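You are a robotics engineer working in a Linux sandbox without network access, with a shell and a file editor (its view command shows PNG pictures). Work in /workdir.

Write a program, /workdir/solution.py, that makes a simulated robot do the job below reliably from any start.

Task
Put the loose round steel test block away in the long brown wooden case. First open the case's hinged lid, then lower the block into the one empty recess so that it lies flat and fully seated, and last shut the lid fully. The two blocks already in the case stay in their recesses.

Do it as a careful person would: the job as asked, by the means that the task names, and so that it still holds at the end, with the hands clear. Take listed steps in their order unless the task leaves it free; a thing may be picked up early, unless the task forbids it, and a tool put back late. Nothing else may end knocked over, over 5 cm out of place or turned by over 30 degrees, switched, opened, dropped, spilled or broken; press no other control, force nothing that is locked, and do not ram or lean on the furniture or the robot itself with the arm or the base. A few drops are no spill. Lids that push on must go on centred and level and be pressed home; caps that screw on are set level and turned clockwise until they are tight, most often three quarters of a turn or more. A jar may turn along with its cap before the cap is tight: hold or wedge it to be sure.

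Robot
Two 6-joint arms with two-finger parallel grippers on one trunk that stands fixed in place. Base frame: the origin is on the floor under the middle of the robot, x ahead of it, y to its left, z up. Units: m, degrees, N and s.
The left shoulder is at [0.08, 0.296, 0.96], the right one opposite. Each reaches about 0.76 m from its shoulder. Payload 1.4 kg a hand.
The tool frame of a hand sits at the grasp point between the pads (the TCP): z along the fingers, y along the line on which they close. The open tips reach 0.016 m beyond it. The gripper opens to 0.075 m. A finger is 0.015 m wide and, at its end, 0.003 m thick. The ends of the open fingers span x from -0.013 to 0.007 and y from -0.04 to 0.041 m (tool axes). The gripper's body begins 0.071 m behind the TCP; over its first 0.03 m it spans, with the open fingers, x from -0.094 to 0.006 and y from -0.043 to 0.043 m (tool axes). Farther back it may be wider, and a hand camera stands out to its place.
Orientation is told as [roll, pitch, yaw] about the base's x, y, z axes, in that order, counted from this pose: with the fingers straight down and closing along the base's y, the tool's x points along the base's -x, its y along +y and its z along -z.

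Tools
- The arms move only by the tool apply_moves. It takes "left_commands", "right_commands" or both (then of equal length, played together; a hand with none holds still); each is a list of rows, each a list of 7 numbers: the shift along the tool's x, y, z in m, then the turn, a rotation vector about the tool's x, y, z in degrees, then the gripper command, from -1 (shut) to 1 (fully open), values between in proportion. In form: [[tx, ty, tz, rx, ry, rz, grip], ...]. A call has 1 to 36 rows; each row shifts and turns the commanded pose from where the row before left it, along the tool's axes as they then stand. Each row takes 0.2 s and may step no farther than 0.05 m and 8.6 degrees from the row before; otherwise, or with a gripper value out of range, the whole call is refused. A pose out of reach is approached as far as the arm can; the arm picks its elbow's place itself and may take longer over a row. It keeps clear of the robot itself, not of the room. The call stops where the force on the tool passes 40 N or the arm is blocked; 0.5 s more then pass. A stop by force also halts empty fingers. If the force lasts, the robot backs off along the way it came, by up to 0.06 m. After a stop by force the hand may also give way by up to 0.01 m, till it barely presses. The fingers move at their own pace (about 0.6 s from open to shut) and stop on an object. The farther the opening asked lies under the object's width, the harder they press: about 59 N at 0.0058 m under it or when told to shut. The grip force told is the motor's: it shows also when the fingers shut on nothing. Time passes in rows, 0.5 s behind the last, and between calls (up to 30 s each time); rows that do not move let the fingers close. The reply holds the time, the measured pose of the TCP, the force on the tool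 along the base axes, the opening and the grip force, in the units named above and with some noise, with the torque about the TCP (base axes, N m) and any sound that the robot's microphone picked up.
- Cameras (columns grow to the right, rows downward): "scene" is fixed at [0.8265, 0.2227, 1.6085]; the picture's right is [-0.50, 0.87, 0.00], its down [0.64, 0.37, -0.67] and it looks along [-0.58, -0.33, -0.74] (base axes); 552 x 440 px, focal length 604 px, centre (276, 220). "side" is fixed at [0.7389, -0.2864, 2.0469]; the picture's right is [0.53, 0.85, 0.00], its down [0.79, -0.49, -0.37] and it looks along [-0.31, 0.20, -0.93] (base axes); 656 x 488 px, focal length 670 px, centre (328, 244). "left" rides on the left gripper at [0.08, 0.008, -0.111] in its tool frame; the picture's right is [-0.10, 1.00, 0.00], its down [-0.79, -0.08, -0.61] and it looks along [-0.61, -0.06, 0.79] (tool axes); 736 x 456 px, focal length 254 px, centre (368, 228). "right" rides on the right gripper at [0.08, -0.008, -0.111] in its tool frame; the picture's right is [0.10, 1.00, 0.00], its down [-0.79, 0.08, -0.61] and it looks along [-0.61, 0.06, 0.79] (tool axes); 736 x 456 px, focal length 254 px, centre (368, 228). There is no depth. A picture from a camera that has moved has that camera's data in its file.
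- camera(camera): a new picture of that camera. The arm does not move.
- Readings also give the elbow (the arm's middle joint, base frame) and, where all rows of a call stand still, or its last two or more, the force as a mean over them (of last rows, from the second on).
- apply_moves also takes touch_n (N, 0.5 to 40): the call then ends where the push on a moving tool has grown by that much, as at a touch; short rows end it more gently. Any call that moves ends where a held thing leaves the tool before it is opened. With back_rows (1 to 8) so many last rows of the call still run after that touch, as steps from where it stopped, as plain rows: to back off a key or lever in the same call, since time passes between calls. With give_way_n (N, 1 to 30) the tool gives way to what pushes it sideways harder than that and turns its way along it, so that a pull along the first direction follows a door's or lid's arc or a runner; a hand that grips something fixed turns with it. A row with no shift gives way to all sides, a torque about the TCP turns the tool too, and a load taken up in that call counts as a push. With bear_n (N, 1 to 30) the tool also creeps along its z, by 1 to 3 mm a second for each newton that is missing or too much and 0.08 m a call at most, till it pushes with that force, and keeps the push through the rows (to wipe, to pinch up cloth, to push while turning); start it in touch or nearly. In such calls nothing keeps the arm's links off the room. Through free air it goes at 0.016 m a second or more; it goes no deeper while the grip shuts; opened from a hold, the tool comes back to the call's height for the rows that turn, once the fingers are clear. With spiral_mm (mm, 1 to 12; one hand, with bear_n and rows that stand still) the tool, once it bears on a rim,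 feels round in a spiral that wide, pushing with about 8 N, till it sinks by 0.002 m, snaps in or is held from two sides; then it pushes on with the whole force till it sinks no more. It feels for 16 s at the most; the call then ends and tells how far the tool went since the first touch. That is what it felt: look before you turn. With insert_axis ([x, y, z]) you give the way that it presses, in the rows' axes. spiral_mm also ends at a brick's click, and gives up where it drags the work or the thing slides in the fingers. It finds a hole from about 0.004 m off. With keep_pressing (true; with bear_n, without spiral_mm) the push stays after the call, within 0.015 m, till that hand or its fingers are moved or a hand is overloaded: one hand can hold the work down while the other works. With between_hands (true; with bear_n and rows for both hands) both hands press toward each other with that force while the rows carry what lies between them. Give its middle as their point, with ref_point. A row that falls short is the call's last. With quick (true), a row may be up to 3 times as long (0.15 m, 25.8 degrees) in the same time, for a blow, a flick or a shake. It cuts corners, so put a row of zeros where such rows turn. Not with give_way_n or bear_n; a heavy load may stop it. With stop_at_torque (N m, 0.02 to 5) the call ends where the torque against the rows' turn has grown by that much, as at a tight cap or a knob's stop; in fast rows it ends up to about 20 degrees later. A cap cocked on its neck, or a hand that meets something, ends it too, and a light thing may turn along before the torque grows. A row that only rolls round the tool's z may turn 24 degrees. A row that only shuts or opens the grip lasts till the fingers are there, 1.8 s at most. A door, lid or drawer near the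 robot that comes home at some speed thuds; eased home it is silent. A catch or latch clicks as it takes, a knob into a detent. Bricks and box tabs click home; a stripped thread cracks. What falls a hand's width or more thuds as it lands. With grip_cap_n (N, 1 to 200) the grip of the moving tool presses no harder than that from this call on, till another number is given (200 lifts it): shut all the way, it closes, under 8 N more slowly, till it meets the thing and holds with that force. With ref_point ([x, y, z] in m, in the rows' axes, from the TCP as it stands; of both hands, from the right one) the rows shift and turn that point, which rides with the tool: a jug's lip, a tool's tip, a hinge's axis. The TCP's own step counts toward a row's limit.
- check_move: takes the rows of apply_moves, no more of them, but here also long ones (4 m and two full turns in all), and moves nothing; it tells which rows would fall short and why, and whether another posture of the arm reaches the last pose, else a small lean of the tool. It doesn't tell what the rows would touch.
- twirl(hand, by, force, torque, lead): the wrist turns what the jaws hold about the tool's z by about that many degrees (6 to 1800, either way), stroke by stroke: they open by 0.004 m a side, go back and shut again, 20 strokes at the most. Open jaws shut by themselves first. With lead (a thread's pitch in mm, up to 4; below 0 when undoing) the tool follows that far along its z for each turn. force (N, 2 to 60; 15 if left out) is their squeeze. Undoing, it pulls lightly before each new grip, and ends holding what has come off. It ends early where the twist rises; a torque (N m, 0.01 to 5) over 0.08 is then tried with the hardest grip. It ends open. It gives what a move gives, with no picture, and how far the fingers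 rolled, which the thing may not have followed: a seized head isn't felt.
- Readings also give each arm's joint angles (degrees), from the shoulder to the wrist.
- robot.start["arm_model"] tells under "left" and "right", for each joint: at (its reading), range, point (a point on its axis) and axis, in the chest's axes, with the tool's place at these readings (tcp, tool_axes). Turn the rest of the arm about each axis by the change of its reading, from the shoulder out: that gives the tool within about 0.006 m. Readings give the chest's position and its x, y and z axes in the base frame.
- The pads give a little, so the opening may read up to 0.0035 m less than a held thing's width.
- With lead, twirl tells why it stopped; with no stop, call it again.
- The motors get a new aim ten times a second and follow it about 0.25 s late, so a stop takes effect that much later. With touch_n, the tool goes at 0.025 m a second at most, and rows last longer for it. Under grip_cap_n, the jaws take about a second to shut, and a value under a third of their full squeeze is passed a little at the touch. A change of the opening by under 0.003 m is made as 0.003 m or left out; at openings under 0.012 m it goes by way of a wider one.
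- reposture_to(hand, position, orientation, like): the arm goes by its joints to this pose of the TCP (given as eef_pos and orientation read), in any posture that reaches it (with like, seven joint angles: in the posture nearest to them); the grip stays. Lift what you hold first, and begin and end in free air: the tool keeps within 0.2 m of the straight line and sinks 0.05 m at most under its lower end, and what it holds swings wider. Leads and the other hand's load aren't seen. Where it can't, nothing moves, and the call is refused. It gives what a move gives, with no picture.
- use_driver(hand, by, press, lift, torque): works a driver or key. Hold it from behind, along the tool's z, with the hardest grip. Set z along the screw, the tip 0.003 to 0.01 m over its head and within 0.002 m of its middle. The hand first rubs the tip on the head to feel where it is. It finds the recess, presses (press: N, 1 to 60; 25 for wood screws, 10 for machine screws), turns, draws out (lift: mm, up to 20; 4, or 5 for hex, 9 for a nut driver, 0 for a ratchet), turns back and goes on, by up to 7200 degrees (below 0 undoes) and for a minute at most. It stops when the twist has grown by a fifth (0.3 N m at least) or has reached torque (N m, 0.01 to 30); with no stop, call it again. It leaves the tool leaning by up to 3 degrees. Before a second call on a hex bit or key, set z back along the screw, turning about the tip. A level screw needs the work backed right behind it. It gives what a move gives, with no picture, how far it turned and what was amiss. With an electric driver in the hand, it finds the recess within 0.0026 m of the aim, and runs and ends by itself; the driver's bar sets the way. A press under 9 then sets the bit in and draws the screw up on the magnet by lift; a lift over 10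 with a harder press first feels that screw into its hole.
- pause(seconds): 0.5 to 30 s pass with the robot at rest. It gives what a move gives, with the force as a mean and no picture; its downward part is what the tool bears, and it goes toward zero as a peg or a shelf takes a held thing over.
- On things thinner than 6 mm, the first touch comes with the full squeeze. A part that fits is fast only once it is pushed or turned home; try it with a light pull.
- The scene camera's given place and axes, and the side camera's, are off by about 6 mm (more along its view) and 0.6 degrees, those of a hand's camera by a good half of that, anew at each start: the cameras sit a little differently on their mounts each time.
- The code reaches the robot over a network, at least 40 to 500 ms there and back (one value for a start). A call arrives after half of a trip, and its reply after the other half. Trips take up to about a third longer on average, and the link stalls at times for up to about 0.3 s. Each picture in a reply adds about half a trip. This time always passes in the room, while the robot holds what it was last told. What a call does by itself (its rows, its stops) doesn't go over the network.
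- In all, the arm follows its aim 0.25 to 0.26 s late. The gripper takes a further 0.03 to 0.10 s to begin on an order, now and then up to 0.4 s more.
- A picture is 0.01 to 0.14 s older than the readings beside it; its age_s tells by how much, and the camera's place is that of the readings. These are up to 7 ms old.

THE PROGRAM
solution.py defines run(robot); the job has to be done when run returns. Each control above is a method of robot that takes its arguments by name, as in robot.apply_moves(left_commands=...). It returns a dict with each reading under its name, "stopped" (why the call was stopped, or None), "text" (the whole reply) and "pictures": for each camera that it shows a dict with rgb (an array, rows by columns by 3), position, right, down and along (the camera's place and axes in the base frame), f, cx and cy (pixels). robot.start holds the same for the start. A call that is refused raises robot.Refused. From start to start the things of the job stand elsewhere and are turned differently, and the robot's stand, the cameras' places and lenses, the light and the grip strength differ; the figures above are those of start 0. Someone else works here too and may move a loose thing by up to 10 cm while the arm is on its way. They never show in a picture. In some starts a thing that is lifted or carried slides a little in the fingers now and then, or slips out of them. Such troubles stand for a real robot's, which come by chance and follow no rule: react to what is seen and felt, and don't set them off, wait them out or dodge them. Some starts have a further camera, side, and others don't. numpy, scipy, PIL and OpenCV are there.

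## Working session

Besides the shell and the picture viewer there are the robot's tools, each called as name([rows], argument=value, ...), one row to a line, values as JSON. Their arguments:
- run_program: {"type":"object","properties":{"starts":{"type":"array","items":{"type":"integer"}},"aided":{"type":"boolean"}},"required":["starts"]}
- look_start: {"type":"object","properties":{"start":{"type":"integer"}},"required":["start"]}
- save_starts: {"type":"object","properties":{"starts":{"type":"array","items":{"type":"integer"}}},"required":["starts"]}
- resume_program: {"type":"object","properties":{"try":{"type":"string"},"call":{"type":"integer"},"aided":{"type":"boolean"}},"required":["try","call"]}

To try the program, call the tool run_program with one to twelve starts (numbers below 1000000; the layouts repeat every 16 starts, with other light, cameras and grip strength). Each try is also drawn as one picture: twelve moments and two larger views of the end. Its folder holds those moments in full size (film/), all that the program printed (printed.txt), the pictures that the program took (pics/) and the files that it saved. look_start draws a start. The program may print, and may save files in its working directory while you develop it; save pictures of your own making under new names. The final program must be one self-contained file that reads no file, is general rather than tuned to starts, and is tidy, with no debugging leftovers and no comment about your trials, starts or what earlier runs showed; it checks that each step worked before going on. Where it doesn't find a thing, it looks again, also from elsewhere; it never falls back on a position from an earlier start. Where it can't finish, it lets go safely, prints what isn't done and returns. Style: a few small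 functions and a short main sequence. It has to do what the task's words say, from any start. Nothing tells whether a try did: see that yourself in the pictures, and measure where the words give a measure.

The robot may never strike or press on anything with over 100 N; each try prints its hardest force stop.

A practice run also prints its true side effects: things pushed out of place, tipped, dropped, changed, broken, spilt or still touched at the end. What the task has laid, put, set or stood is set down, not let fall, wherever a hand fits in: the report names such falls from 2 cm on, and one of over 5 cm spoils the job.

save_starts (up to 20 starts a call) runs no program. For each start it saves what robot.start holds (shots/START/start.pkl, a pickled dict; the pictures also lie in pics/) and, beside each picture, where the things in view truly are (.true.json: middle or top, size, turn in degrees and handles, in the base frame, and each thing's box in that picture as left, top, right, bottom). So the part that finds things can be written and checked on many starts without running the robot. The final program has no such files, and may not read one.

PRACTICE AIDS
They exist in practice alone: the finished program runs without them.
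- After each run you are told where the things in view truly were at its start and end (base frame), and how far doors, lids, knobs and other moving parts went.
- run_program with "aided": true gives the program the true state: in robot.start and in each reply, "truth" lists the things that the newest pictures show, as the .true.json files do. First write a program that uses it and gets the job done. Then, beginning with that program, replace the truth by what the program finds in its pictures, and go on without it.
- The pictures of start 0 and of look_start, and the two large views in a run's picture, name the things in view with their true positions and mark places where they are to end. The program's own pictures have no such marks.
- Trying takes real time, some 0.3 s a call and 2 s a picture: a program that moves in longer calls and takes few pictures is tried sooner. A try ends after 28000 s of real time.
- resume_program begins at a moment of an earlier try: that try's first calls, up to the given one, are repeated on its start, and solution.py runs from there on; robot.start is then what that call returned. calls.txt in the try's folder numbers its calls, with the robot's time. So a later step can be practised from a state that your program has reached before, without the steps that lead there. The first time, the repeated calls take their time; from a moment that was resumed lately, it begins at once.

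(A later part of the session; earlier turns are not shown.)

View /workdir/my/rep.png

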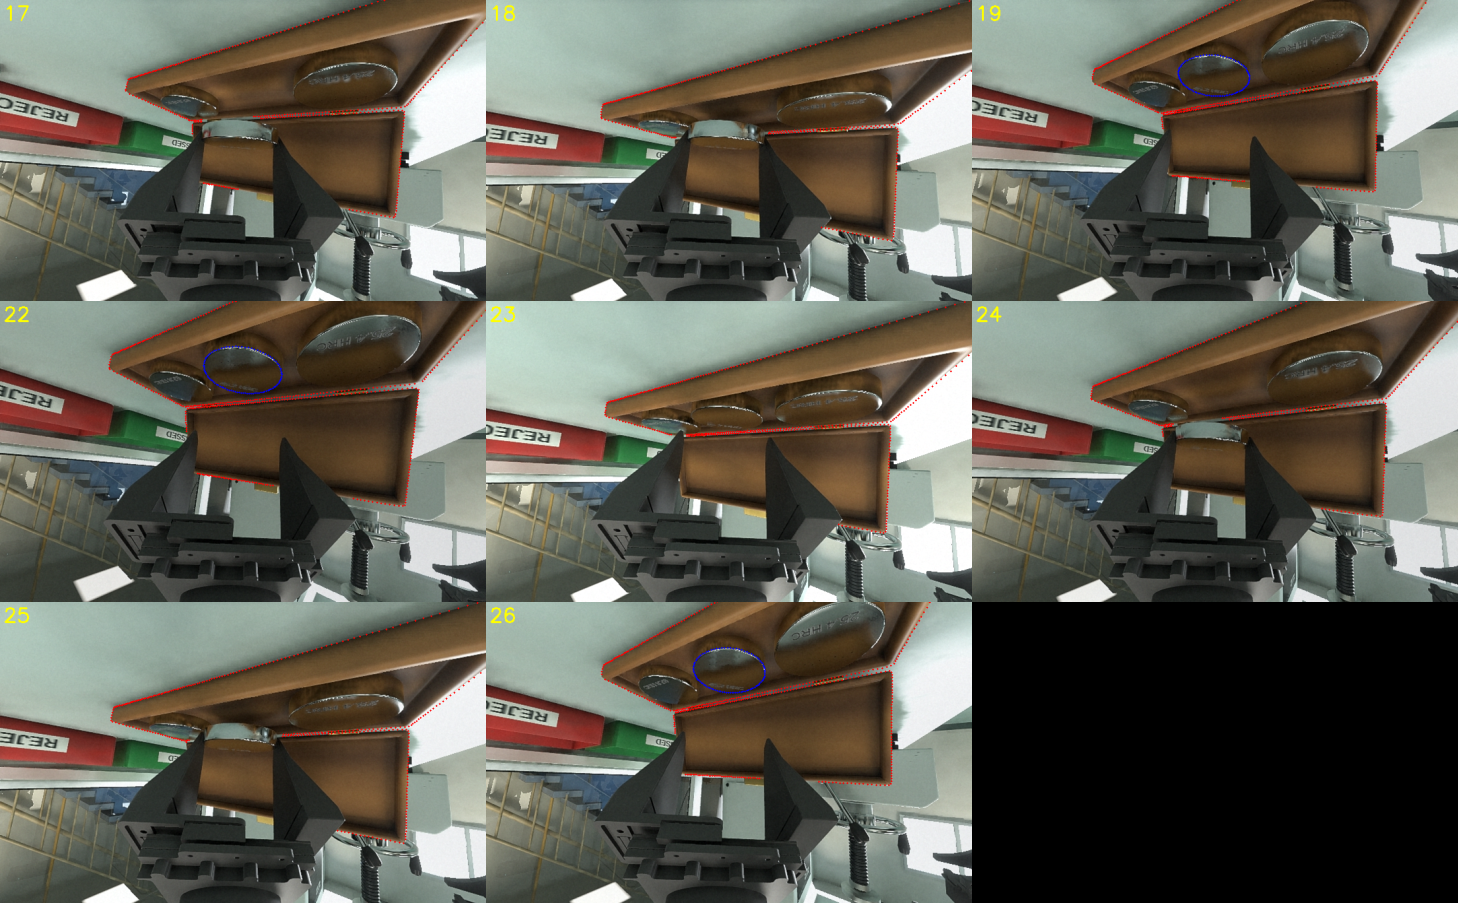

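```bash
cd /workdir/src; ls -la; cat build.sh; wc -l p*.py; cat p0_head.py p1_chain.py p2_find.py
```

```text
total 332
drwxr-xr-x  2 agent agent  4096 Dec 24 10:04 .
drwxr-xr-x 10 agent agent  4096 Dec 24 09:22 ..
-rw-r--r--  1 agent agent  1571 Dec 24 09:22 brief.py
-rw-r--r--  1 agent agent   257 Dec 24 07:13 build.sh
-rw-r--r--  1 agent agent  1150 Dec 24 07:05 common.py
-rw-r--r--  1 agent agent   266 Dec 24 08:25 data.py
-rw-r--r--  1 agent agent  3604 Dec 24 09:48 dbg.py
-rw-r--r--  1 agent agent   702 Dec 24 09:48 fits.py
-rw-r--r--  1 agent agent  1010 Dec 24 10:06 o1.txt
-rw-r--r--  1 agent agent  1010 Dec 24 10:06 o2.txt
-rw-r--r--  1 agent agent  1084 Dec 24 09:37 oldfit.py
-rw-r--r--  1 agent agent  5445 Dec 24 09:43 oldfit2.py
-rw-r--r--  1 agent agent  4653 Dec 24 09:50 p0_head.py
-rw-r--r--  1 agent agent  4607 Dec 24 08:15 p1_chain.py
-rw-r--r--  1 agent agent  7730 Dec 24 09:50 p2_find.py
-rw-r--r--  1 agent agent  5818 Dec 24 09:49 p3_fit.py
-rw-r--r--  1 agent agent  5829 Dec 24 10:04 p4_arm.py
-rw-r--r--  1 agent agent  5945 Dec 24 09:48 p5_plan.py
-rw-r--r--  1 agent agent 11170 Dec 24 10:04 p6_job.py
-rw-r--r--  1 agent agent  1436 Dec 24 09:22 rep.py
-rw-r--r--  1 agent agent   874 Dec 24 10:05 t_ang.py
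-rw-r--r--  1 agent agent   611 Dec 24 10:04 t_angles.py
-rw-r--r--  1 agent agent   874 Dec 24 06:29 t_balls.py
-rw-r--r--  1 agent agent  1448 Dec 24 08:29 t_blk.py
-rw-r--r--  1 agent agent   983 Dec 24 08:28 t_blk2.py
-rw-r--r--  1 agent agent  1461 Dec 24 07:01 t_block.py
-rw-r--r--  1 agent agent   339 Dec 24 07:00 t_block2.py
-rw-r--r--  1 agent agent   746 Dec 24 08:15 t_carry.py
-rw-r--r--  1 agent agent   771 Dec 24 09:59 t_cart.py
-rw-r--r--  1 agent agent  1431 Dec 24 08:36 t_case.py
-rw-r--r--  1 agent agent  1148 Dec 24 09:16 t_conv0.py
-rw-r--r--  1 agent agent  1385 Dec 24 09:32 t_conv1.py
-rw-r--r--  1 agent agent  1980 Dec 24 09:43 t_conv2.py
-rw-r--r--  1 agent agent  3201 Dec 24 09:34 t_conv3.py
-rw-r--r--  1 agent agent   998 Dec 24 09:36 t_conv4.py
-rw-r--r--  1 agent agent   834 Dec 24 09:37 t_conv5.py
-rw-r--r--  1 agent agent  1342 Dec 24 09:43 t_conv6.py
-rw-r--r--  1 agent agent   850 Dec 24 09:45 t_conv7.py
-rw-r--r--  1 agent agent  2511 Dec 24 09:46 t_conv8.py
-rw-r--r--  1 agent agent   734 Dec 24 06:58 t_find.py
-rw-r--r--  1 agent agent   676 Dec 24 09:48 t_fing.py
-rw-r--r--  1 agent agent  1130 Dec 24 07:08 t_fit.py
-rw-r--r--  1 agent agent   748 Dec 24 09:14 t_home.py
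-rw-r--r--  1 agent agent  1369 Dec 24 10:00 t_lag.py
-rw-r--r--  1 agent agent  1200 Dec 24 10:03 t_lag2.py
-rw-r--r--  1 agent agent  1161 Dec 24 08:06 t_lev.py
-rw-r--r--  1 agent agent   917 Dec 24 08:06 t_lev2.py
-rw-r--r--  1 agent agent   235 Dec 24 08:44 t_m.py
-rw-r--r--  1 agent agent   859 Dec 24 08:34 t_m2.py
-rw-r--r--  1 agent agent   920 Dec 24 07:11 t_p10.py
-rw-r--r--  1 agent agent  1207 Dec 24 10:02 t_pinch.py
-rw-r--r--  1 agent agent  1402 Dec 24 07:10 t_plan.py
-rw-r--r--  1 agent agent   808 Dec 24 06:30 t_plan2.py
-rw-r--r--  1 agent agent   791 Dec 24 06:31 t_plan3.py
-rw-r--r--  1 agent agent  1081 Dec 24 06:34 t_plan4.py
-rw-r--r--  1 agent agent  1056 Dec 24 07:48 t_play.py
-rw-r--r--  1 agent agent  1411 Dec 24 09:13 t_reach.py
-rw-r--r--  1 agent agent   619 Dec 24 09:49 t_rec.py
-rw-r--r--  1 agent agent   623 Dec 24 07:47 t_rng.py
-rw-r--r--  1 agent agent  1036 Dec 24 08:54 t_s10.py
-rw-r--r--  1 agent agent   611 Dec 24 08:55 t_s10b.py
-rw-r--r--  1 agent agent   892 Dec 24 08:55 t_s10c.py
-rw-r--r--  1 agent agent   572 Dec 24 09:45 t_stat.py
-rw-r--r--  1 agent agent   476 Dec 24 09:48 t_sw.py
-rw-r--r--  1 agent agent  1077 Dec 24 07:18 t_tab.py
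-rw-r--r--  1 agent agent   679 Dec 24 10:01 t_tabsize.py
-rw-r--r--  1 agent agent   391 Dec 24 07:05 t_tester.py
-rw-r--r--  1 agent agent   603 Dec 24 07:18 t_track.py
-rw-r--r--  1 agent agent   606 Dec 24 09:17 t_v.py
-rw-r--r--  1 agent agent   867 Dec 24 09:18 t_v2.py
-rw-r--r--  1 agent agent  1221 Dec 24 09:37 t_wood.py
-rw-r--r--  1 agent agent   324 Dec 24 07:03 x_collect.py
-rw-r--r--  1 agent agent  1774 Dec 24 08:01 x_swing.py
-rw-r--r--  1 agent agent   606 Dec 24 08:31 zoom.py
cd /workdir/src; cat p[0-9]_*.py dbg.py > ../solution.py; [ "$1" = noside ] && sed -i 's/^NOSIDE = False/NOSIDE = True/' ../solution.py; python3 -m pyflakes ../solution.py 2>/dev/null; python3 -c "import sys; sys.path.insert(0,'/workdir'); import solution"
  124 p0_head.py
   80 p1_chain.py
  148 p2_find.py
  110 p3_fit.py
  117 p4_arm.py
  101 p5_plan.py
  267 p6_job.py
  947 total
"""Open the wooden case, seat the loose test block in it and shut the lid.

Poses are 4x4 matrices; lengths are in metres and angles in degrees. The case's frame
lies on the bench under its middle, with x along the case and y toward the hinge.
"""
from collections import namedtuple
from contextlib import suppress
from functools import partial

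import cv2
import numpy as np
from numpy.linalg import inv, norm
from scipy.spatial import ConvexHull
from scipy.spatial.transform import Rotation

BENCH = 0.8
UP = np.array([0.0, 0.0, 1.0])
RANDOM = np.random.default_rng(0)

# The case and the block.
BASE = np.array([[-0.125, -0.048, 0.0], [0.125, 0.048, 0.016]])
LID = np.array([[-0.125, -0.048, 0.016], [0.125, 0.048, 0.0325]])
WALLS = np.array([[-0.122, -0.045, -1.0], [0.122, 0.045, 1.0]])
LABEL = np.array([[-0.06, -0.015, 0.0324], [0.06, 0.015, 0.0325]])
HINGE = np.array([0.0, 0.049, 0.016])
TAB = np.array([0.0, -0.055, 0.022])
TAB_WIDTH, OPEN = 0.03, 105.0
RESTS = (0.0, 7.0, 74.0, 78.0, 82.0, 86.0, 90.0, OPEN)  # shut, propped on a block, held by friction, at the stop
RECESSES = np.array([[0.0, 0.0, 0.007], [-0.075, 0.0, 0.007], [0.075, 0.0, 0.007]])
RADIUS, FACE, THICK = 0.032, 0.0315, 0.012

# Boxes round the hardness tester (from its lever's pivot) and round the robot's trunk.
LEVER = np.linspace([0.0, -0.03, 0.9], [-0.065, -0.03, 1.012], 6)
TESTER = [([-0.178, 0, 0.8], [0.36, 0.23, 0.95]), ([0.07, 0, 0.8], [0.36, 0.23, 1.5]),
          ([-0.13, -0.01, 1.24], [0.36, 0.23, 1.5]), ([-0.16, 0.017, 0.9], [0.04, 0.213, 1.012]),
          ([-0.163, 0.103, 1.0], [-0.139, 0.127, 1.085]), ([-0.1, 0.077, 1.0], [-0.024, 0.153, 1.3]),
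          ([-0.2, -0.66, 0.0], [1.0, 1.0, BENCH]), *zip(LEVER - 0.014, LEVER + 0.014)]
TRUNK = [([-0.1, -0.45, 0.0], [0.145, 0.45, 0.89]), ([-0.08, -0.04, 0.8], [0.0, 0.04, 2.0])]
PARKED = ([-0.25, -0.09, -0.14], [0.14, 0.09, 0.4])

# The hand.
SPAN, RELEASE = 0.075, 0.072
PAD, TIP = np.array([-0.001, 0.0, 0.009]), np.array([0.0, 0.0, 0.015])
FINGERTIP = np.array([[-0.013, 0, 0.005], [-0.008, 0, 0.016], [0.007, 0, 0.016], [0.007, 0, 0.002]])
DOWN = np.diag([-1.0, 1.0, -1.0])
FINGER = [(0.0143, -0.004, 0.003), (-0.0035, -0.022, 0.006), (-0.046, -0.07, 0.027), (-0.06, -0.094, 0.027)]
PALM = np.array([[-0.094, -0.045, -0.11], [0.01, 0.045, -0.05]])
PLAY = np.array([0.16, 0.78, 0.42, 0.38, 0.27, 0.25])  # half the dead band that friction gives each joint

VANTAGES = np.array([[0.33, 0.03, 1.03], [0.33, -0.2, 1.03]])
HOVER, LIFT, NEAR, ROOMY = 0.06, 0.04, 0.018, 0.4

# How far a pose may be off, along and about the base's axes, before and after a first close look.
ROUGH = np.array([0.012, 0.012, 0.006, 2.5, 2.5, 3.5])
FINE = np.array([0.004, 0.004, 0.004, 1.2, 1.2, 1.2])


class Trouble(Exception):
    """A step cannot be done as things stand."""


# ---------------------------------------------------------------- geometry

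def unit(v):
    return v / norm(v, axis=-1, keepdims=True)


def dot(a, b):
    return np.sum(a * b, axis=-1)


def vector(*parts):
    return np.stack(np.broadcast_arrays(*parts), -1).astype(float)


def grid(*axes):
    return vector(*np.ix_(*axes)).reshape(-1, len(axes))


def spin(rotvec):
    flat = Rotation.from_rotvec(np.reshape(rotvec, (-1, 3)), degrees=True).as_matrix()
    return flat.reshape(np.shape(rotvec) + (3,))


def rotvec(T):
    return Rotation.from_matrix(T[:3, :3]).as_rotvec(degrees=True)


def turn(x=0.0, y=0.0, z=0.0):
    return spin(vector(0, 0, z)) @ spin(vector(0, y, 0)) @ spin(vector(x, 0, 0))


def frame(R=np.eye(3), at=np.zeros(3), anchor=np.zeros(3)):
    """The pose with axes R whose own point `anchor` lies at `at`."""
    origin = at - np.einsum('...ij,...j', R, anchor)
    T = np.tile(np.eye(4), origin.shape[:-1] + (1, 1)) if origin.ndim > 1 else np.eye(4)
    T[..., :3, :3], T[..., :3, 3] = R, origin
    return T


def apply(T, points):
    points = np.asarray(points, float)
    moved = np.atleast_2d(points) @ np.swapaxes(T[..., :3, :3], -1, -2) + T[..., None, :3, 3]
    return moved[..., 0, :] if points.ndim == 1 else moved


def on_bench(x, y, yaw=0.0, height=BENCH):
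    return frame(turn(z=yaw), vector(x, y, height))


def lid_frame(angle):
    return frame(turn(x=-np.asarray(angle)), HINGE, HINGE)


ABOUT = on_bench(0, 0, 180, 0)
ON_TAB = grid(np.linspace(-0.012, 0.012, 5), [-0.05, -0.054, -0.058], [0.022])
ON_HINGES = grid([-0.081, -0.069, 0.069, 0.081], [0.05], [0.016])


def box_distance(T, box, points):
    low, high = np.asarray(box)
    beyond = np.abs(apply(inv(T), points) - (low + high) / 2) - (high - low) / 2
    return norm(np.maximum(beyond, 0), axis=-1) + np.minimum(beyond.max(-1), 0)


# ---------------------------------------------------------------- the arms

class Chain:
    """Closed-form kinematics and the outer shape of one arm."""

    def __init__(self, start, side):
        model, used = start['arm_model'][side], [0, 1, 3, 4, 5, 6]
        chest = frame(np.array(start['chest axes']).T, np.array(start['chest position']))
        self.at = np.array(model['at'])[used]
        self.low, self.high = np.array(model['range'])[used].T
        self.point = P = apply(chest, np.array(model['point'])[used])
        self.axis = A = unit(np.array(model['axis'])[used] @ chest[:3, :3].T)
        self.rest = chest @ frame(spin(rotvec(np.array(model['tool_axes']).T)), np.array(model['tcp']))
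        wrist, ahead = P[5] + A[5] * dot(P[4] - P[5], A[5]), np.cross(A[1], UP)
        self.wrist = apply(inv(self.rest), wrist)
        self.shoulder = dot(P[1] - P[0], ahead)
        self.upper, self.fore = norm(P[2] - P[1]), norm(P[3] - P[2])
        self.neck = np.array([A[4], np.cross(A[4], A[1])]) @ (P[3] - wrist) * np.sign(A[4] @ ahead)
        self.sign = np.sign([A[0][2], 1, 1, 1, A[4] @ ahead, -A[5] @ self.rest[:3, 2]])
        self.zero = self.posture(self.rest)[0]

    def posture(self, T):
        """Raw joint angles for tool poses T, and points along the arm."""
        wrist, x, z = apply(T, self.wrist), T[..., :3, 0], T[..., :3, 2]
        ahead = unit((wrist - self.point[0]) * [1, 1, 0])
        across = np.cross(UP, ahead)
        roll = unit(np.cross(z, across))
        knuckle = wrist + self.neck[0] * roll + self.neck[1] * np.cross(roll, across)
        shoulder = np.r_[self.point[0, :2], self.point[1, 2]] + self.shoulder * ahead

        def dip(v):
            return np.arctan2(-v[..., 2], dot(v, ahead))

        span = norm(knuckle - shoulder, axis=-1)
        bend = (span ** 2 + self.upper ** 2 - self.fore ** 2) / (2 * span * self.upper)
        lift = dip(knuckle - shoulder) - np.arccos(np.clip(bend, -1, 1))
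        elbow = shoulder + self.upper * (np.cos(lift)[..., None] * ahead - np.sin(lift)[..., None] * UP)
        fore = dip(knuckle - elbow)
        raw = vector(np.arctan2(ahead[..., 1], ahead[..., 0]), lift, fore - lift, dip(roll) - fore,
                     np.arcsin(np.clip(dot(z, across), -1, 1)),
                     np.arctan2(dot(np.cross(roll, x), z), -dot(roll, x)))
        points = [*np.linspace(elbow, knuckle, 6), knuckle + 0.05 * roll, wrist + 0.04 * roll, wrist + 0.07 * roll]
        return np.degrees(raw), np.stack(points, -2)

    def joints(self, T):
        q = self.at + self.sign * (self.posture(T)[0] - self.zero)
        middle = (self.low + self.high) / 2
        return middle + (q - middle + 180) % 360 - 180

    def pose(self, q):
        T = np.eye(4)
        for axis, point, angle in zip(self.axis, self.point, (q - self.at).T):
            T = T @ frame(spin(np.multiply.outer(angle, axis)), point, point)
        return T @ self.rest

    def balls(self, T, opening):
        """Centres and radii of balls that fill the hand and forearm."""
        finger = [(0.003, -0.004, 0.001), (-0.02, -0.004, 0.001), (0, -0.014, 0.006), (-0.028, -0.014, 0.006),
                  (-0.004, -0.029, 0.01), (-0.04, -0.029, 0.01)] + [(x, -0.049, 0.015) for x in (-0.009, -0.044, -0.079)]
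        hand = [(x, side * (opening / 2 + r), z, r) for x, z, r in finger for side in (-1, 1)]
        hand += [(x, y, -0.072, 0.017) for x, y in grid([-0.009, -0.044, -0.079], [-0.03, 0, 0.03])]
        hand += [(-0.044, 0, z, 0.031) for z in (-0.11, -0.14, -0.17)]
        hand = np.array(hand + [(0.085, 0, -0.116, 0.02), (0.05, 0, -0.112, 0.012), (0.015, 0, -0.11, 0.012)])
        arm = self.posture(T)[1]
        return np.concatenate([apply(T, hand[:, :3]), arm], -2), np.r_[hand[:, 3], np.full(arm.shape[-2], 0.038)]

    def ease(self, T, boxes, opening=SPAN, passing=False):
        """How freely poses T can be taken: 0 at a contact or a joint's limit, 1 with room to spare."""
        centres, radii = self.balls(T, opening)
        pad = apply(T, PAD)[..., None, :]
        if passing:
            centres, radii = np.concatenate([centres, pad + ring(0.024, -0.003, 6)], -2), np.r_[radii, [0.012] * 6]
        wanted = np.clip(0.15 * norm(centres - pad, axis=-1), 0.025 * passing, 0.025)
        q = self.joints(T)
        bend = np.abs(self.posture(T)[0][..., 2])
        ease = np.minimum(np.minimum(q - self.low, self.high - q).min(-1) / 8, (bend - 12) / 25)
        for place, box in boxes:
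            ease = np.minimum(ease, ((box_distance(place, box, centres) - radii) / wanted).min(-1))
        return ease

# ---------------------------------------------------------------- finding things

View = namedtuple('View', 'rgb pose focal centre')


def view_of(picture):
    axes = np.array([picture['right'], picture['down'], picture['along']]).T
    return View(np.float32(picture['rgb']), frame(axes, np.array(picture['position'])), picture['f'],
                np.array([picture['cx'], picture['cy']]) - 0.5)


def project(view, points):
    local = apply(inv(view.pose), points)
    return view.focal * local[..., :2] / np.maximum(local[..., 2:], 1e-3) + view.centre


def sample(image, pixels):
    """The image's values at the pixels; NaN outside it."""
    flat = np.float32(np.clip(pixels, -9, 9999)).reshape(-1, pixels.shape[-2], 2)
    values = cv2.remap(np.float32(image), flat, None, cv2.INTER_LINEAR, borderValue=(np.nan,) * 4)
    return values.reshape(pixels.shape[:-1] + image.shape[2:])


def colours(view, blur=0.8):
    return cv2.GaussianBlur(view.rgb, (0, 0), blur) + 4


def wooden(view):
    red, green, blue = colours(view).transpose(2, 0, 1)
    return np.uint8((red - green > 0.06 * red) & (green - blue > 0.15 * green))


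def average(values):
    return np.nan_to_num(values).mean(-1)


def ring(radius, height, count):
    return apply(frame(turn(z=np.arange(count) * 360 / count)), [radius, 0, height])


def rater(views, images, probes, judge):
    """Rates places (x, y, yaw) by what `judge` makes of each image's values at the probes."""
    def rate(places):
        points = apply(on_bench(*np.transpose(places)), probes)
        return np.array([judge(sample(image, project(view, points))) for view, image in zip(views, images)])
    return rate


def search(rate, places, steps):
    """The x, y and yaw that rate best, and their rating in the picture that shows them best."""
    around = np.unique(grid(*[[-1, 0, 1]] * 3) * steps, axis=0)
    for shrink in (2, 3, 5, 8, 15, 15):
        scores = np.hstack([rate(some) for some in np.array_split(places, len(places) // 4000 + 1)])
        order = np.argsort(scores.sum(0))[-8:]
        best, places = places[order[-1]], (places[order, None] + around / shrink).reshape(-1, 3)
    return best, scores[:, order[-1]].max()


def contrast(values):
    """Mean difference between the first and second half of the probes, taken in pairs."""
    first, second = np.split(values, 2, -1)
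    return average(first - second)


def find_tester(fixed, moving):
    """The tester's frame, from the edges of the bench and the tester's black parts."""
    front, right = grid([-0.19], np.linspace(-0.62, -0.02, 21), [0]), grid(np.linspace(-0.16, 0.2, 10), [-0.65], [0])
    pairs = [np.stack([edge + inward, edge - inward], 1) for edge, inward in ((front, [0.014, 0, 0]), (right, [0, 0.014, 0]))]
    for black, gap in [(LEVER[-1], 0.024)] * 2 + [([-0.062, 0.115, 1.08], 0.035), ([-0.151, 0.115, 1.05], 0.02)]:
        pairs.append(black + np.stack([ring(gap, -BENCH, 6), ring(0.005, -BENCH, 6)], 1))
    probes = np.concatenate(pairs).transpose(1, 0, 2).reshape(-1, 3)
    on_edge = np.tile(np.arange(len(probes) // 2) < len(front) + len(right), 2)

    def judge(values):
        return contrast(np.clip(np.where(on_edge, values - 0.5, values - 0.25) / 0.3, 0, 1))

    places = grid(np.arange(0.4, 1.0, 0.02), np.arange(0.0, 0.6, 0.02), np.arange(-60, 61, 3))
    for views in (fixed + moving, fixed):
        reds = [colours(view, 1.5)[..., 0] for view in views]
        place, score = search(rater(views, [red / np.percentile(red, 85) for red in reds], probes, judge), places, [0.02, 0.02, 2])
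        places = place + grid(*[np.arange(-3, 4)] * 3) * [0.008, 0.008, 1]
    return on_bench(*place, height=0), score


def wood_overlap(view, angle, places):
    """How well the wood of the case, drawn at each place, covers the wood in the picture."""
    cases, lid = on_bench(*places.T), lid_frame(angle)
    parts = [(grid(*BASE.T), 1), *((recess + ring(RADIUS, THICK, 10), 0) for recess in RECESSES[1:]),
             (apply(lid, grid(*LID.T)), 1), (apply(lid, grid(*LABEL.T)), 0)]
    corners = [np.int32(np.clip(project(view, apply(cases, points)), -999, 1999) * 16) for points, _ in parts]
    label_shows = apply(inv(cases @ lid), view.pose[:3, 3])[:, 2] > LID[1, 2]
    wood, scores = wooden(view), []
    for i in range(len(places)):
        drawn = np.zeros_like(wood)
        for pixels, (_, shade) in zip(corners, parts if label_shows[i] else parts[:-1]):
            cv2.fillConvexPoly(drawn, cv2.convexHull(pixels[i]), shade, shift=4)
        scores.append(2 * cv2.countNonZero(drawn & wood) - cv2.countNonZero(drawn))
    return np.array(scores) / max(wood.sum(), 2000)


def find_case(views):
    """The case's frame, its lid's angle, the rating, and the views shifted so that each shows the case just there."""
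    places = grid(np.arange(0.25, 0.85, 0.025), np.arange(-0.45, 0.45, 0.025), np.arange(0, 360, 20))
    near_wood = rater(views, map(wooden, views), ring(0.04, 0.02, 8), average)(places).sum(0)
    places, found = places[np.argsort(near_wood)[-1200:]], []
    for angle in (0.0, 82.0, OPEN):
        place, _ = search(lambda some: [wood_overlap(view, angle, some) for view in views], places, [0.025, 0.025, 20])
        own, scores = zip(*(search(lambda some: [wood_overlap(view, angle, some)], place[None], [0.025, 0.025, 6]) for view in views))
        found.append((sum(scores), angle, on_bench(*place), own, scores))
    _, angle, case, own, scores = max(found, key=lambda item: item[0])
    views = [view._replace(pose=case @ inv(on_bench(*place)) @ view.pose) if score > 0.3 else view
             for view, place, score in zip(views, own, scores)]
    if angle == 0:
        case = max(case, case @ ABOUT, key=lambda T: sum(brass(view, T, np.r_[ON_TAB, ON_HINGES]) for view in views))
    return case, angle, max(scores), views


def brass(view, case, probes):
    red, green, blue = colours(view).transpose(2, 0, 1)
    return average(sample(np.clip((green - blue - np.abs(red - green)) / green, 0, 0.3), project(view, apply(case, probes))))


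def roundness(values):
    """High where the probes of `find_block` lie round a disc's rim, unless a black ring, like the magnifier's, surrounds it."""
    face, within, rim, without, collar, beyond, before, after = np.moveaxis(values.reshape(len(values), 8, -1, 3), 1, 0)
    edge = np.ptp([within, rim, without], axis=0).max(-1) - np.abs(before - after).max(-1)
    black = ((np.minimum(face, beyond) - collar)[..., 1] > 0.3) & (collar[..., 0] - collar[..., 2] < 0.22)
    red, green, _ = np.moveaxis(face - beyond, -1, 0)
    apart = np.clip((np.abs(red - green) + 0.15 * np.abs(green)) / 0.06, 0, 1)
    wood = face[..., 0] - face[..., 2] > 0.35
    return average(np.clip((edge - 0.02) / 0.06, 0, 1) * ~black) * (1 - average(black)) * np.sqrt(average(apart * (1 - 0.7 * wood)))


def find_block(views, feet, doubt):
    """The block's frame and its rating, among the given places of its foot, less the doubt about each."""
    rings = [ring(radius, THICK, 24) for radius in (0.024, 0.029, FACE, 0.034, 0.04, 0.05)]
    probes = np.concatenate(rings + [rings[2] @ turn(z=by) for by in (-4.5, 4.5)])
    rate = rater(views, [np.log(colours(view, 0.7)) for view in views], probes, roundness)
    scores = np.hstack([rate(some) for some in np.array_split(np.insert(feet, 2, 0, axis=1), 30)])
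    scores = scores.max(0) + 0.15 * (np.median(scores, 0) - scores.max(0)) - doubt
    return frame(at=feet[scores.argmax()]), scores.max()


def find_recess(views, case):
    """The recess that looks least like holding a block."""
    nearby = grid(*[np.linspace(-0.006, 0.006, 7)] * 2, [0])
    return min(RECESSES, key=lambda recess: find_block(views, apply(case, recess + nearby), 0)[1])
```

```bash
cd /workdir/src; cat p3_fit.py p4_arm.py
```

```text
# ---------------------------------------------------------------- fitting outlines

def rounded(box, bevel):
    directions = unit(np.delete(grid(*[[-1, 0, 1]] * 3), 13, 0))
    return (grid(*(box + [[bevel], [-bevel]]).T)[:, None] + bevel * directions).reshape(-1, 3)


def finger_parts(opening, sections, margin=0.0):
    """Both fingers between the given cross-sections (z, front edge's x, thickness)."""
    return [np.concatenate([grid([front - margin, 0.006 + margin], [-margin, thick + margin], [z + margin])
                            for z, front, thick in sections]) * [1, side, 1] + [0, side * opening / 2, 0]
            for side in (-1, 1)]


def outline(eye, parts, screens, marks=()):
    """Place, direction and outward normal of points on the outline of convex parts, and of marks, unless hidden."""
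    cones, edges = [], list(marks)
    for corners in [*parts, *screens]:
        hull = ConvexHull(np.r_[[eye], corners])
        sides = (hull.simplices == 0).any(1)
        cones.append(hull.equations[sides])
        ends = hull.points[np.sort(hull.simplices[sides])[:, 1:]] if len(cones) <= len(parts) else []
        for (a, b), plane in zip(ends, cones[-1]):
            count = round(norm(unit(a - eye) - unit(b - eye)) / 0.012)
            edges += [(a + (b - a) * (i + 0.5) / count, unit(b - a), plane[:3]) for i in range(count)]
    edges = np.reshape(edges, (-1, 3, 3))
    for planes in cones:
        edges = edges[(edges[:, 0] @ planes[:, :3].T + planes[:, 3]).max(1) > -1e-6]
    return edges


def case_outline(angle, eye, screens):
    lid = lid_frame(angle)
    edges = outline(eye, [rounded(BASE, 0.0025), apply(lid, rounded(LID, 0.0025))], screens)
    if apply(inv(lid), eye)[2] > LID[1, 2] + 0.03:
        edges = np.r_[edges, outline(eye, [apply(lid, grid(*LABEL.T))], screens) * [[1], [1], [-1]]]
    return edges


def block_outline(eye, screens):
    out = ring(1, 0, 96)
    return outline(eye, [], screens, np.stack([FACE * out + THICK * UP, np.cross(UP, out), out], 1))


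def woodiness(view):
    red, green, blue = colours(view).transpose(2, 0, 1)
    return np.minimum(red - green, green - blue + 15) / 8


def edge_strength(image, pixels, normals):
    step = np.nan_to_num(sample(image, pixels - normals) - sample(image, pixels + normals))
    return step if image.ndim == 2 else norm(step, axis=-1)


def pixel_outline(view, shape, T, screens):
    """Points of the shape's outline that the picture shows: in its own frame, as pixels, and their normals there."""
    edges = shape(apply(inv(T), view.pose[:3, 3]), [apply(inv(T), part) for part in screens])
    pixels, along, out = (project(view, apply(T, edges[:, 0] + 1e-3 * d)) for d in (0, edges[:, 1], edges[:, 2]))
    normals = unit(along - pixels + 1e-9)[:, ::-1] * [1, -1]
    normals *= np.sign(dot(normals, out - pixels))[:, None]
    seen = ((pixels > 3) & (pixels < np.array(view.rgb.shape[1::-1]) - 4)).all(1)
    return edges[seen, 0], pixels[seen], normals[seen]


def nudged(view, T, change):
    """T shifted, and turned about a point near the fingertips."""
    pivot = apply(view.pose, [0, 0, 0.14])
    return frame(spin(change[..., 3:]), pivot + change[..., :3], pivot) @ T


def snap(view, image, shape, guess, slack, screens, change, reach):
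    """Draws the outline of the nudged guess onto the nearest edges; returns the pose and the share found."""
    for width in [*np.geomspace(reach, 3, 5), 3]:
        points, pixels, normals = pixel_outline(view, shape, nudged(view, guess, change), screens)
        if len(points) < 20:
            return guess, 0.0
        steps = np.arange(-width, width + 0.1, 0.5)
        strength = edge_strength(image, pixels[:, None] + steps[:, None] * normals[:, None], normals[:, None])
        best = (strength * np.exp(-2 * (steps / width) ** 2)).argmax(1)[:, None]
        peak = np.take_along_axis(strength, best, 1)
        crest = np.maximum(strength - 0.6 * peak, 1e-9) * (np.abs(steps - steps[best]) <= 2)
        found = dot(pixels, normals) + crest @ steps / crest.sum(1)
        for _ in range(3):
            poses = nudged(view, guess, change + np.eye(7, 6, -1) * slack / 100)
            now, *nearby = dot(project(view, apply(poses, points)), normals)
            J = (nearby - now) * 100
            weight = (peak[:, 0] > 0.7) / (1 + (5 * (found - now) / width) ** 2) ** 2 / (0.5 * width) ** 2
            change = change + slack * np.linalg.solve(J * weight @ J.T + np.eye(6), J * weight @ (found - now) - change / slack)
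    share = np.mean(np.clip(peak[:, 0] - 0.3, 0, 1) * (np.abs(found - now) < 1.3))
    return nudged(view, guess, change), share - 0.03 * max(norm(change / slack) - 3, 0) ** 2


def fit(view, image, shape, guess, slack, screens=()):
    """Moves a shape from the guessed pose till its outline lies on the image's edges.

    `slack` says how far the guess may be off along and about each axis. Returns the pose and the share of the outline found."""
    points, pixels, normals = pixel_outline(view, shape, guess, screens)
    if len(points) < 20:
        return guess, 0.0
    some, reach = slice(0, None, len(points) // 70 + 1), max(2, np.ptp(pixels, axis=0).max() / 60)
    across, starts = np.linspace(-2.8, 2.8, 29), []
    for others in RANDOM.normal(0, 1.1, (80, 4, 1)):
        changes = grid(across, across, *others)
        pixels = project(view, apply(nudged(view, guess, changes * slack), points[some]))
        support = np.clip(edge_strength(image, pixels, reach * normals[some]), -2, 3).mean(1) - 0.01 * dot(changes, changes)
        starts.append((support.max(), changes[support.argmax()] * slack))
    starts.sort(key=lambda start: start[0])
    ends = [snap(view, image, shape, guess, slack, screens, change, 4 * reach) for _, change in starts[-10:]]
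    return max(ends, key=lambda end: end[1])

class Arm(Chain):
    """One arm and its camera. Poses are true ones: what the camera shows corrects the motors' readings."""

    def __init__(self, robot, side):
        super().__init__(robot.start, side)
        self.robot, self.side, self.grip, self.mishaps = robot, side, 1.0, 0
        self.note(robot.start)
        self.way = np.zeros(6)
        self.forget()
        view = view_of(robot.start['pictures'][side])
        self.lens, self.lens_errors = inv(self.read) @ view.pose, []
        self.calibrate(view)
        self.home = frame(DOWN, np.r_[self.point[0, :2] + [0.14, 0], 0.99])

    def note(self, reply):
        self.read = frame(turn(*reply[self.side + '_orientation']) @ DOWN, np.array(reply[self.side + '_eef_pos']))
        self.width = reply[self.side + '_grip_width']

    def forget(self):
        self.aim, self.shift, self.twist = self.read, np.zeros(3), np.eye(3)

    def tool(self):
        return frame(self.twist @ self.read[:3, :3], self.read[:3, 3] + self.shift)

    def joints_for(self, T):
        return self.joints(frame(self.twist.T @ T[..., :3, :3], T[..., :3, 3] - self.shift))

    def send(self, rows, **options):
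        for first in range(0, len(rows), 36):
            reply = self.robot.apply_moves(**{self.side + '_commands': rows[first:first + 36]}, **options)
            self.note(reply)
            if reply['stopped']:
                self.aim = self.read
                self.mishaps += 'left the tool' not in reply['stopped']
                raise Trouble(reply['stopped'])
            if 'out of reach' in reply['text']:
                self.aim = self.read if np.any(rows[0][:6]) else frame(self.read[:3, :3], self.aim[:3, 3])
                return

    def sag(self):
        """How far the joints hang behind their aim, beyond their dead band."""
        return np.clip(self.joints(self.aim) - self.joints(self.read) - PLAY * self.way, -5, 5)

    def drive(self, goals, stride, sag=None):
        """Runs the joints through the goals, allowing for their sag and for the dead band wherever one turns round."""
        q, sag, aims = self.joints(self.read), self.sag() if sag is None else sag, []
        for goal in goals:
            moves = np.abs(goal - q) > 0.08
            self.way = np.where(moves, np.sign(goal - q), self.way)
            before, q = q, np.where(moves, goal, q)
            aims += [before + sag + PLAY * self.way, q + sag + PLAY * self.way]
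        rows = []
        for aim in self.pose(np.clip(aims, self.low + 0.5, self.high - 0.5)):
            step = inv(self.aim) @ aim
            count = int(np.ceil(max(norm(step[:3, 3]) / stride, norm(rotvec(step)) / 7) - 0.01))
            for i in range(count):
                part = rotvec(step) / count
                rows.append([*map(float, np.r_[spin(-i * part) @ step[:3, 3] / count, part]), self.grip])
            self.aim = aim if count else self.aim
        self.send(rows)

    def move(self, goal, within=0.0015):
        """A short straight move, repeated till the readings show the goal; an empty hand does not insist at a touch."""
        free, insist = self.sag(), 5 if self.holds_block() else 0.6
        for _ in range(4):
            step = inv(self.tool()) @ goal
            if norm(apply(step, PAD) - PAD) < within and norm(rotvec(step)) < 1.5:
                break
            shares = np.linspace(0, 1, int(norm(step[:3, 3]) / 0.02) + 2)[1:, None]
            way = self.tool() @ frame(spin(shares * rotvec(step)), shares * step[:3, 3])
            self.drive(self.joints_for(way), 0.012, np.clip(self.sag(), free - insist, free + insist))

    def check_at(self, goal, within):
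        if norm(apply(self.tool(), PAD) - apply(goal, PAD)) > within:
            self.mishaps += 1
            raise Trouble(f'the {self.side} hand did not get there')

    def sweep(self, goal):
        """A move that is straight in the joints."""
        q = self.joints(self.read)
        self.drive(np.linspace(q, goal, int(np.abs(goal - q).max() / 4) + 2)[1:], 0.035)

    def open(self, opening, force=200):
        self.grip = 2 * opening / SPAN - 1
        self.send([[0, 0, 0, 0, 0, 0, self.grip]], grip_cap_n=force)

    def holds_block(self):
        return self.grip < 0 and abs(self.width - 2 * RADIUS) < 0.006

    def calibrate(self, view):
        """Measures how the camera sits on its mount from where the fingertips show."""
        view = view._replace(pose=self.lens)
        tips, rest = finger_parts(self.width, FINGER[:2]), finger_parts(self.width, FINGER[1:], 0.0003)
        darkness = -np.log(colours(view)[..., 0]) / 0.15
        T, share = fit(view, darkness, lambda eye, _: outline(eye, tips, rest), np.eye(4), np.repeat([0.005, 0.3], 3))
        if share > 0.85:
            self.lens_errors.append(apply(T, PAD) - PAD)

    def look(self):
        view = view_of(self.robot.camera(camera=self.side)['pictures'][self.side])
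        if self.grip > 0 and len(self.lens_errors) < 5:
            self.calibrate(view)
        error = np.median(self.lens_errors, 0) if self.lens_errors else np.zeros(3)
        return view._replace(pose=self.tool() @ frame(at=-error) @ self.lens)

    def screens(self):
        """What hides things from the hand's camera."""
        parts = [*finger_parts(self.width, FINGER[:2], 0.002), *finger_parts(self.width, FINGER[1:], 0.002), grid(*PALM.T)]
        block = apply(self.tool(), PAD) + np.r_[ring(0.035, -0.013, 16), ring(0.035, 0.006, 16)]
        return [apply(self.tool(), part) for part in parts] + [block] * self.holds_block()

    def correct(self, known, seen):
        """Corrects the readings so that a thing seen at one pose comes to lie at its known pose."""
        tool = known @ inv(seen) @ self.tool()
        self.shift, self.twist = tool[:3, 3] - self.read[:3, 3], tool[:3, :3] @ self.read[:3, :3].T
```

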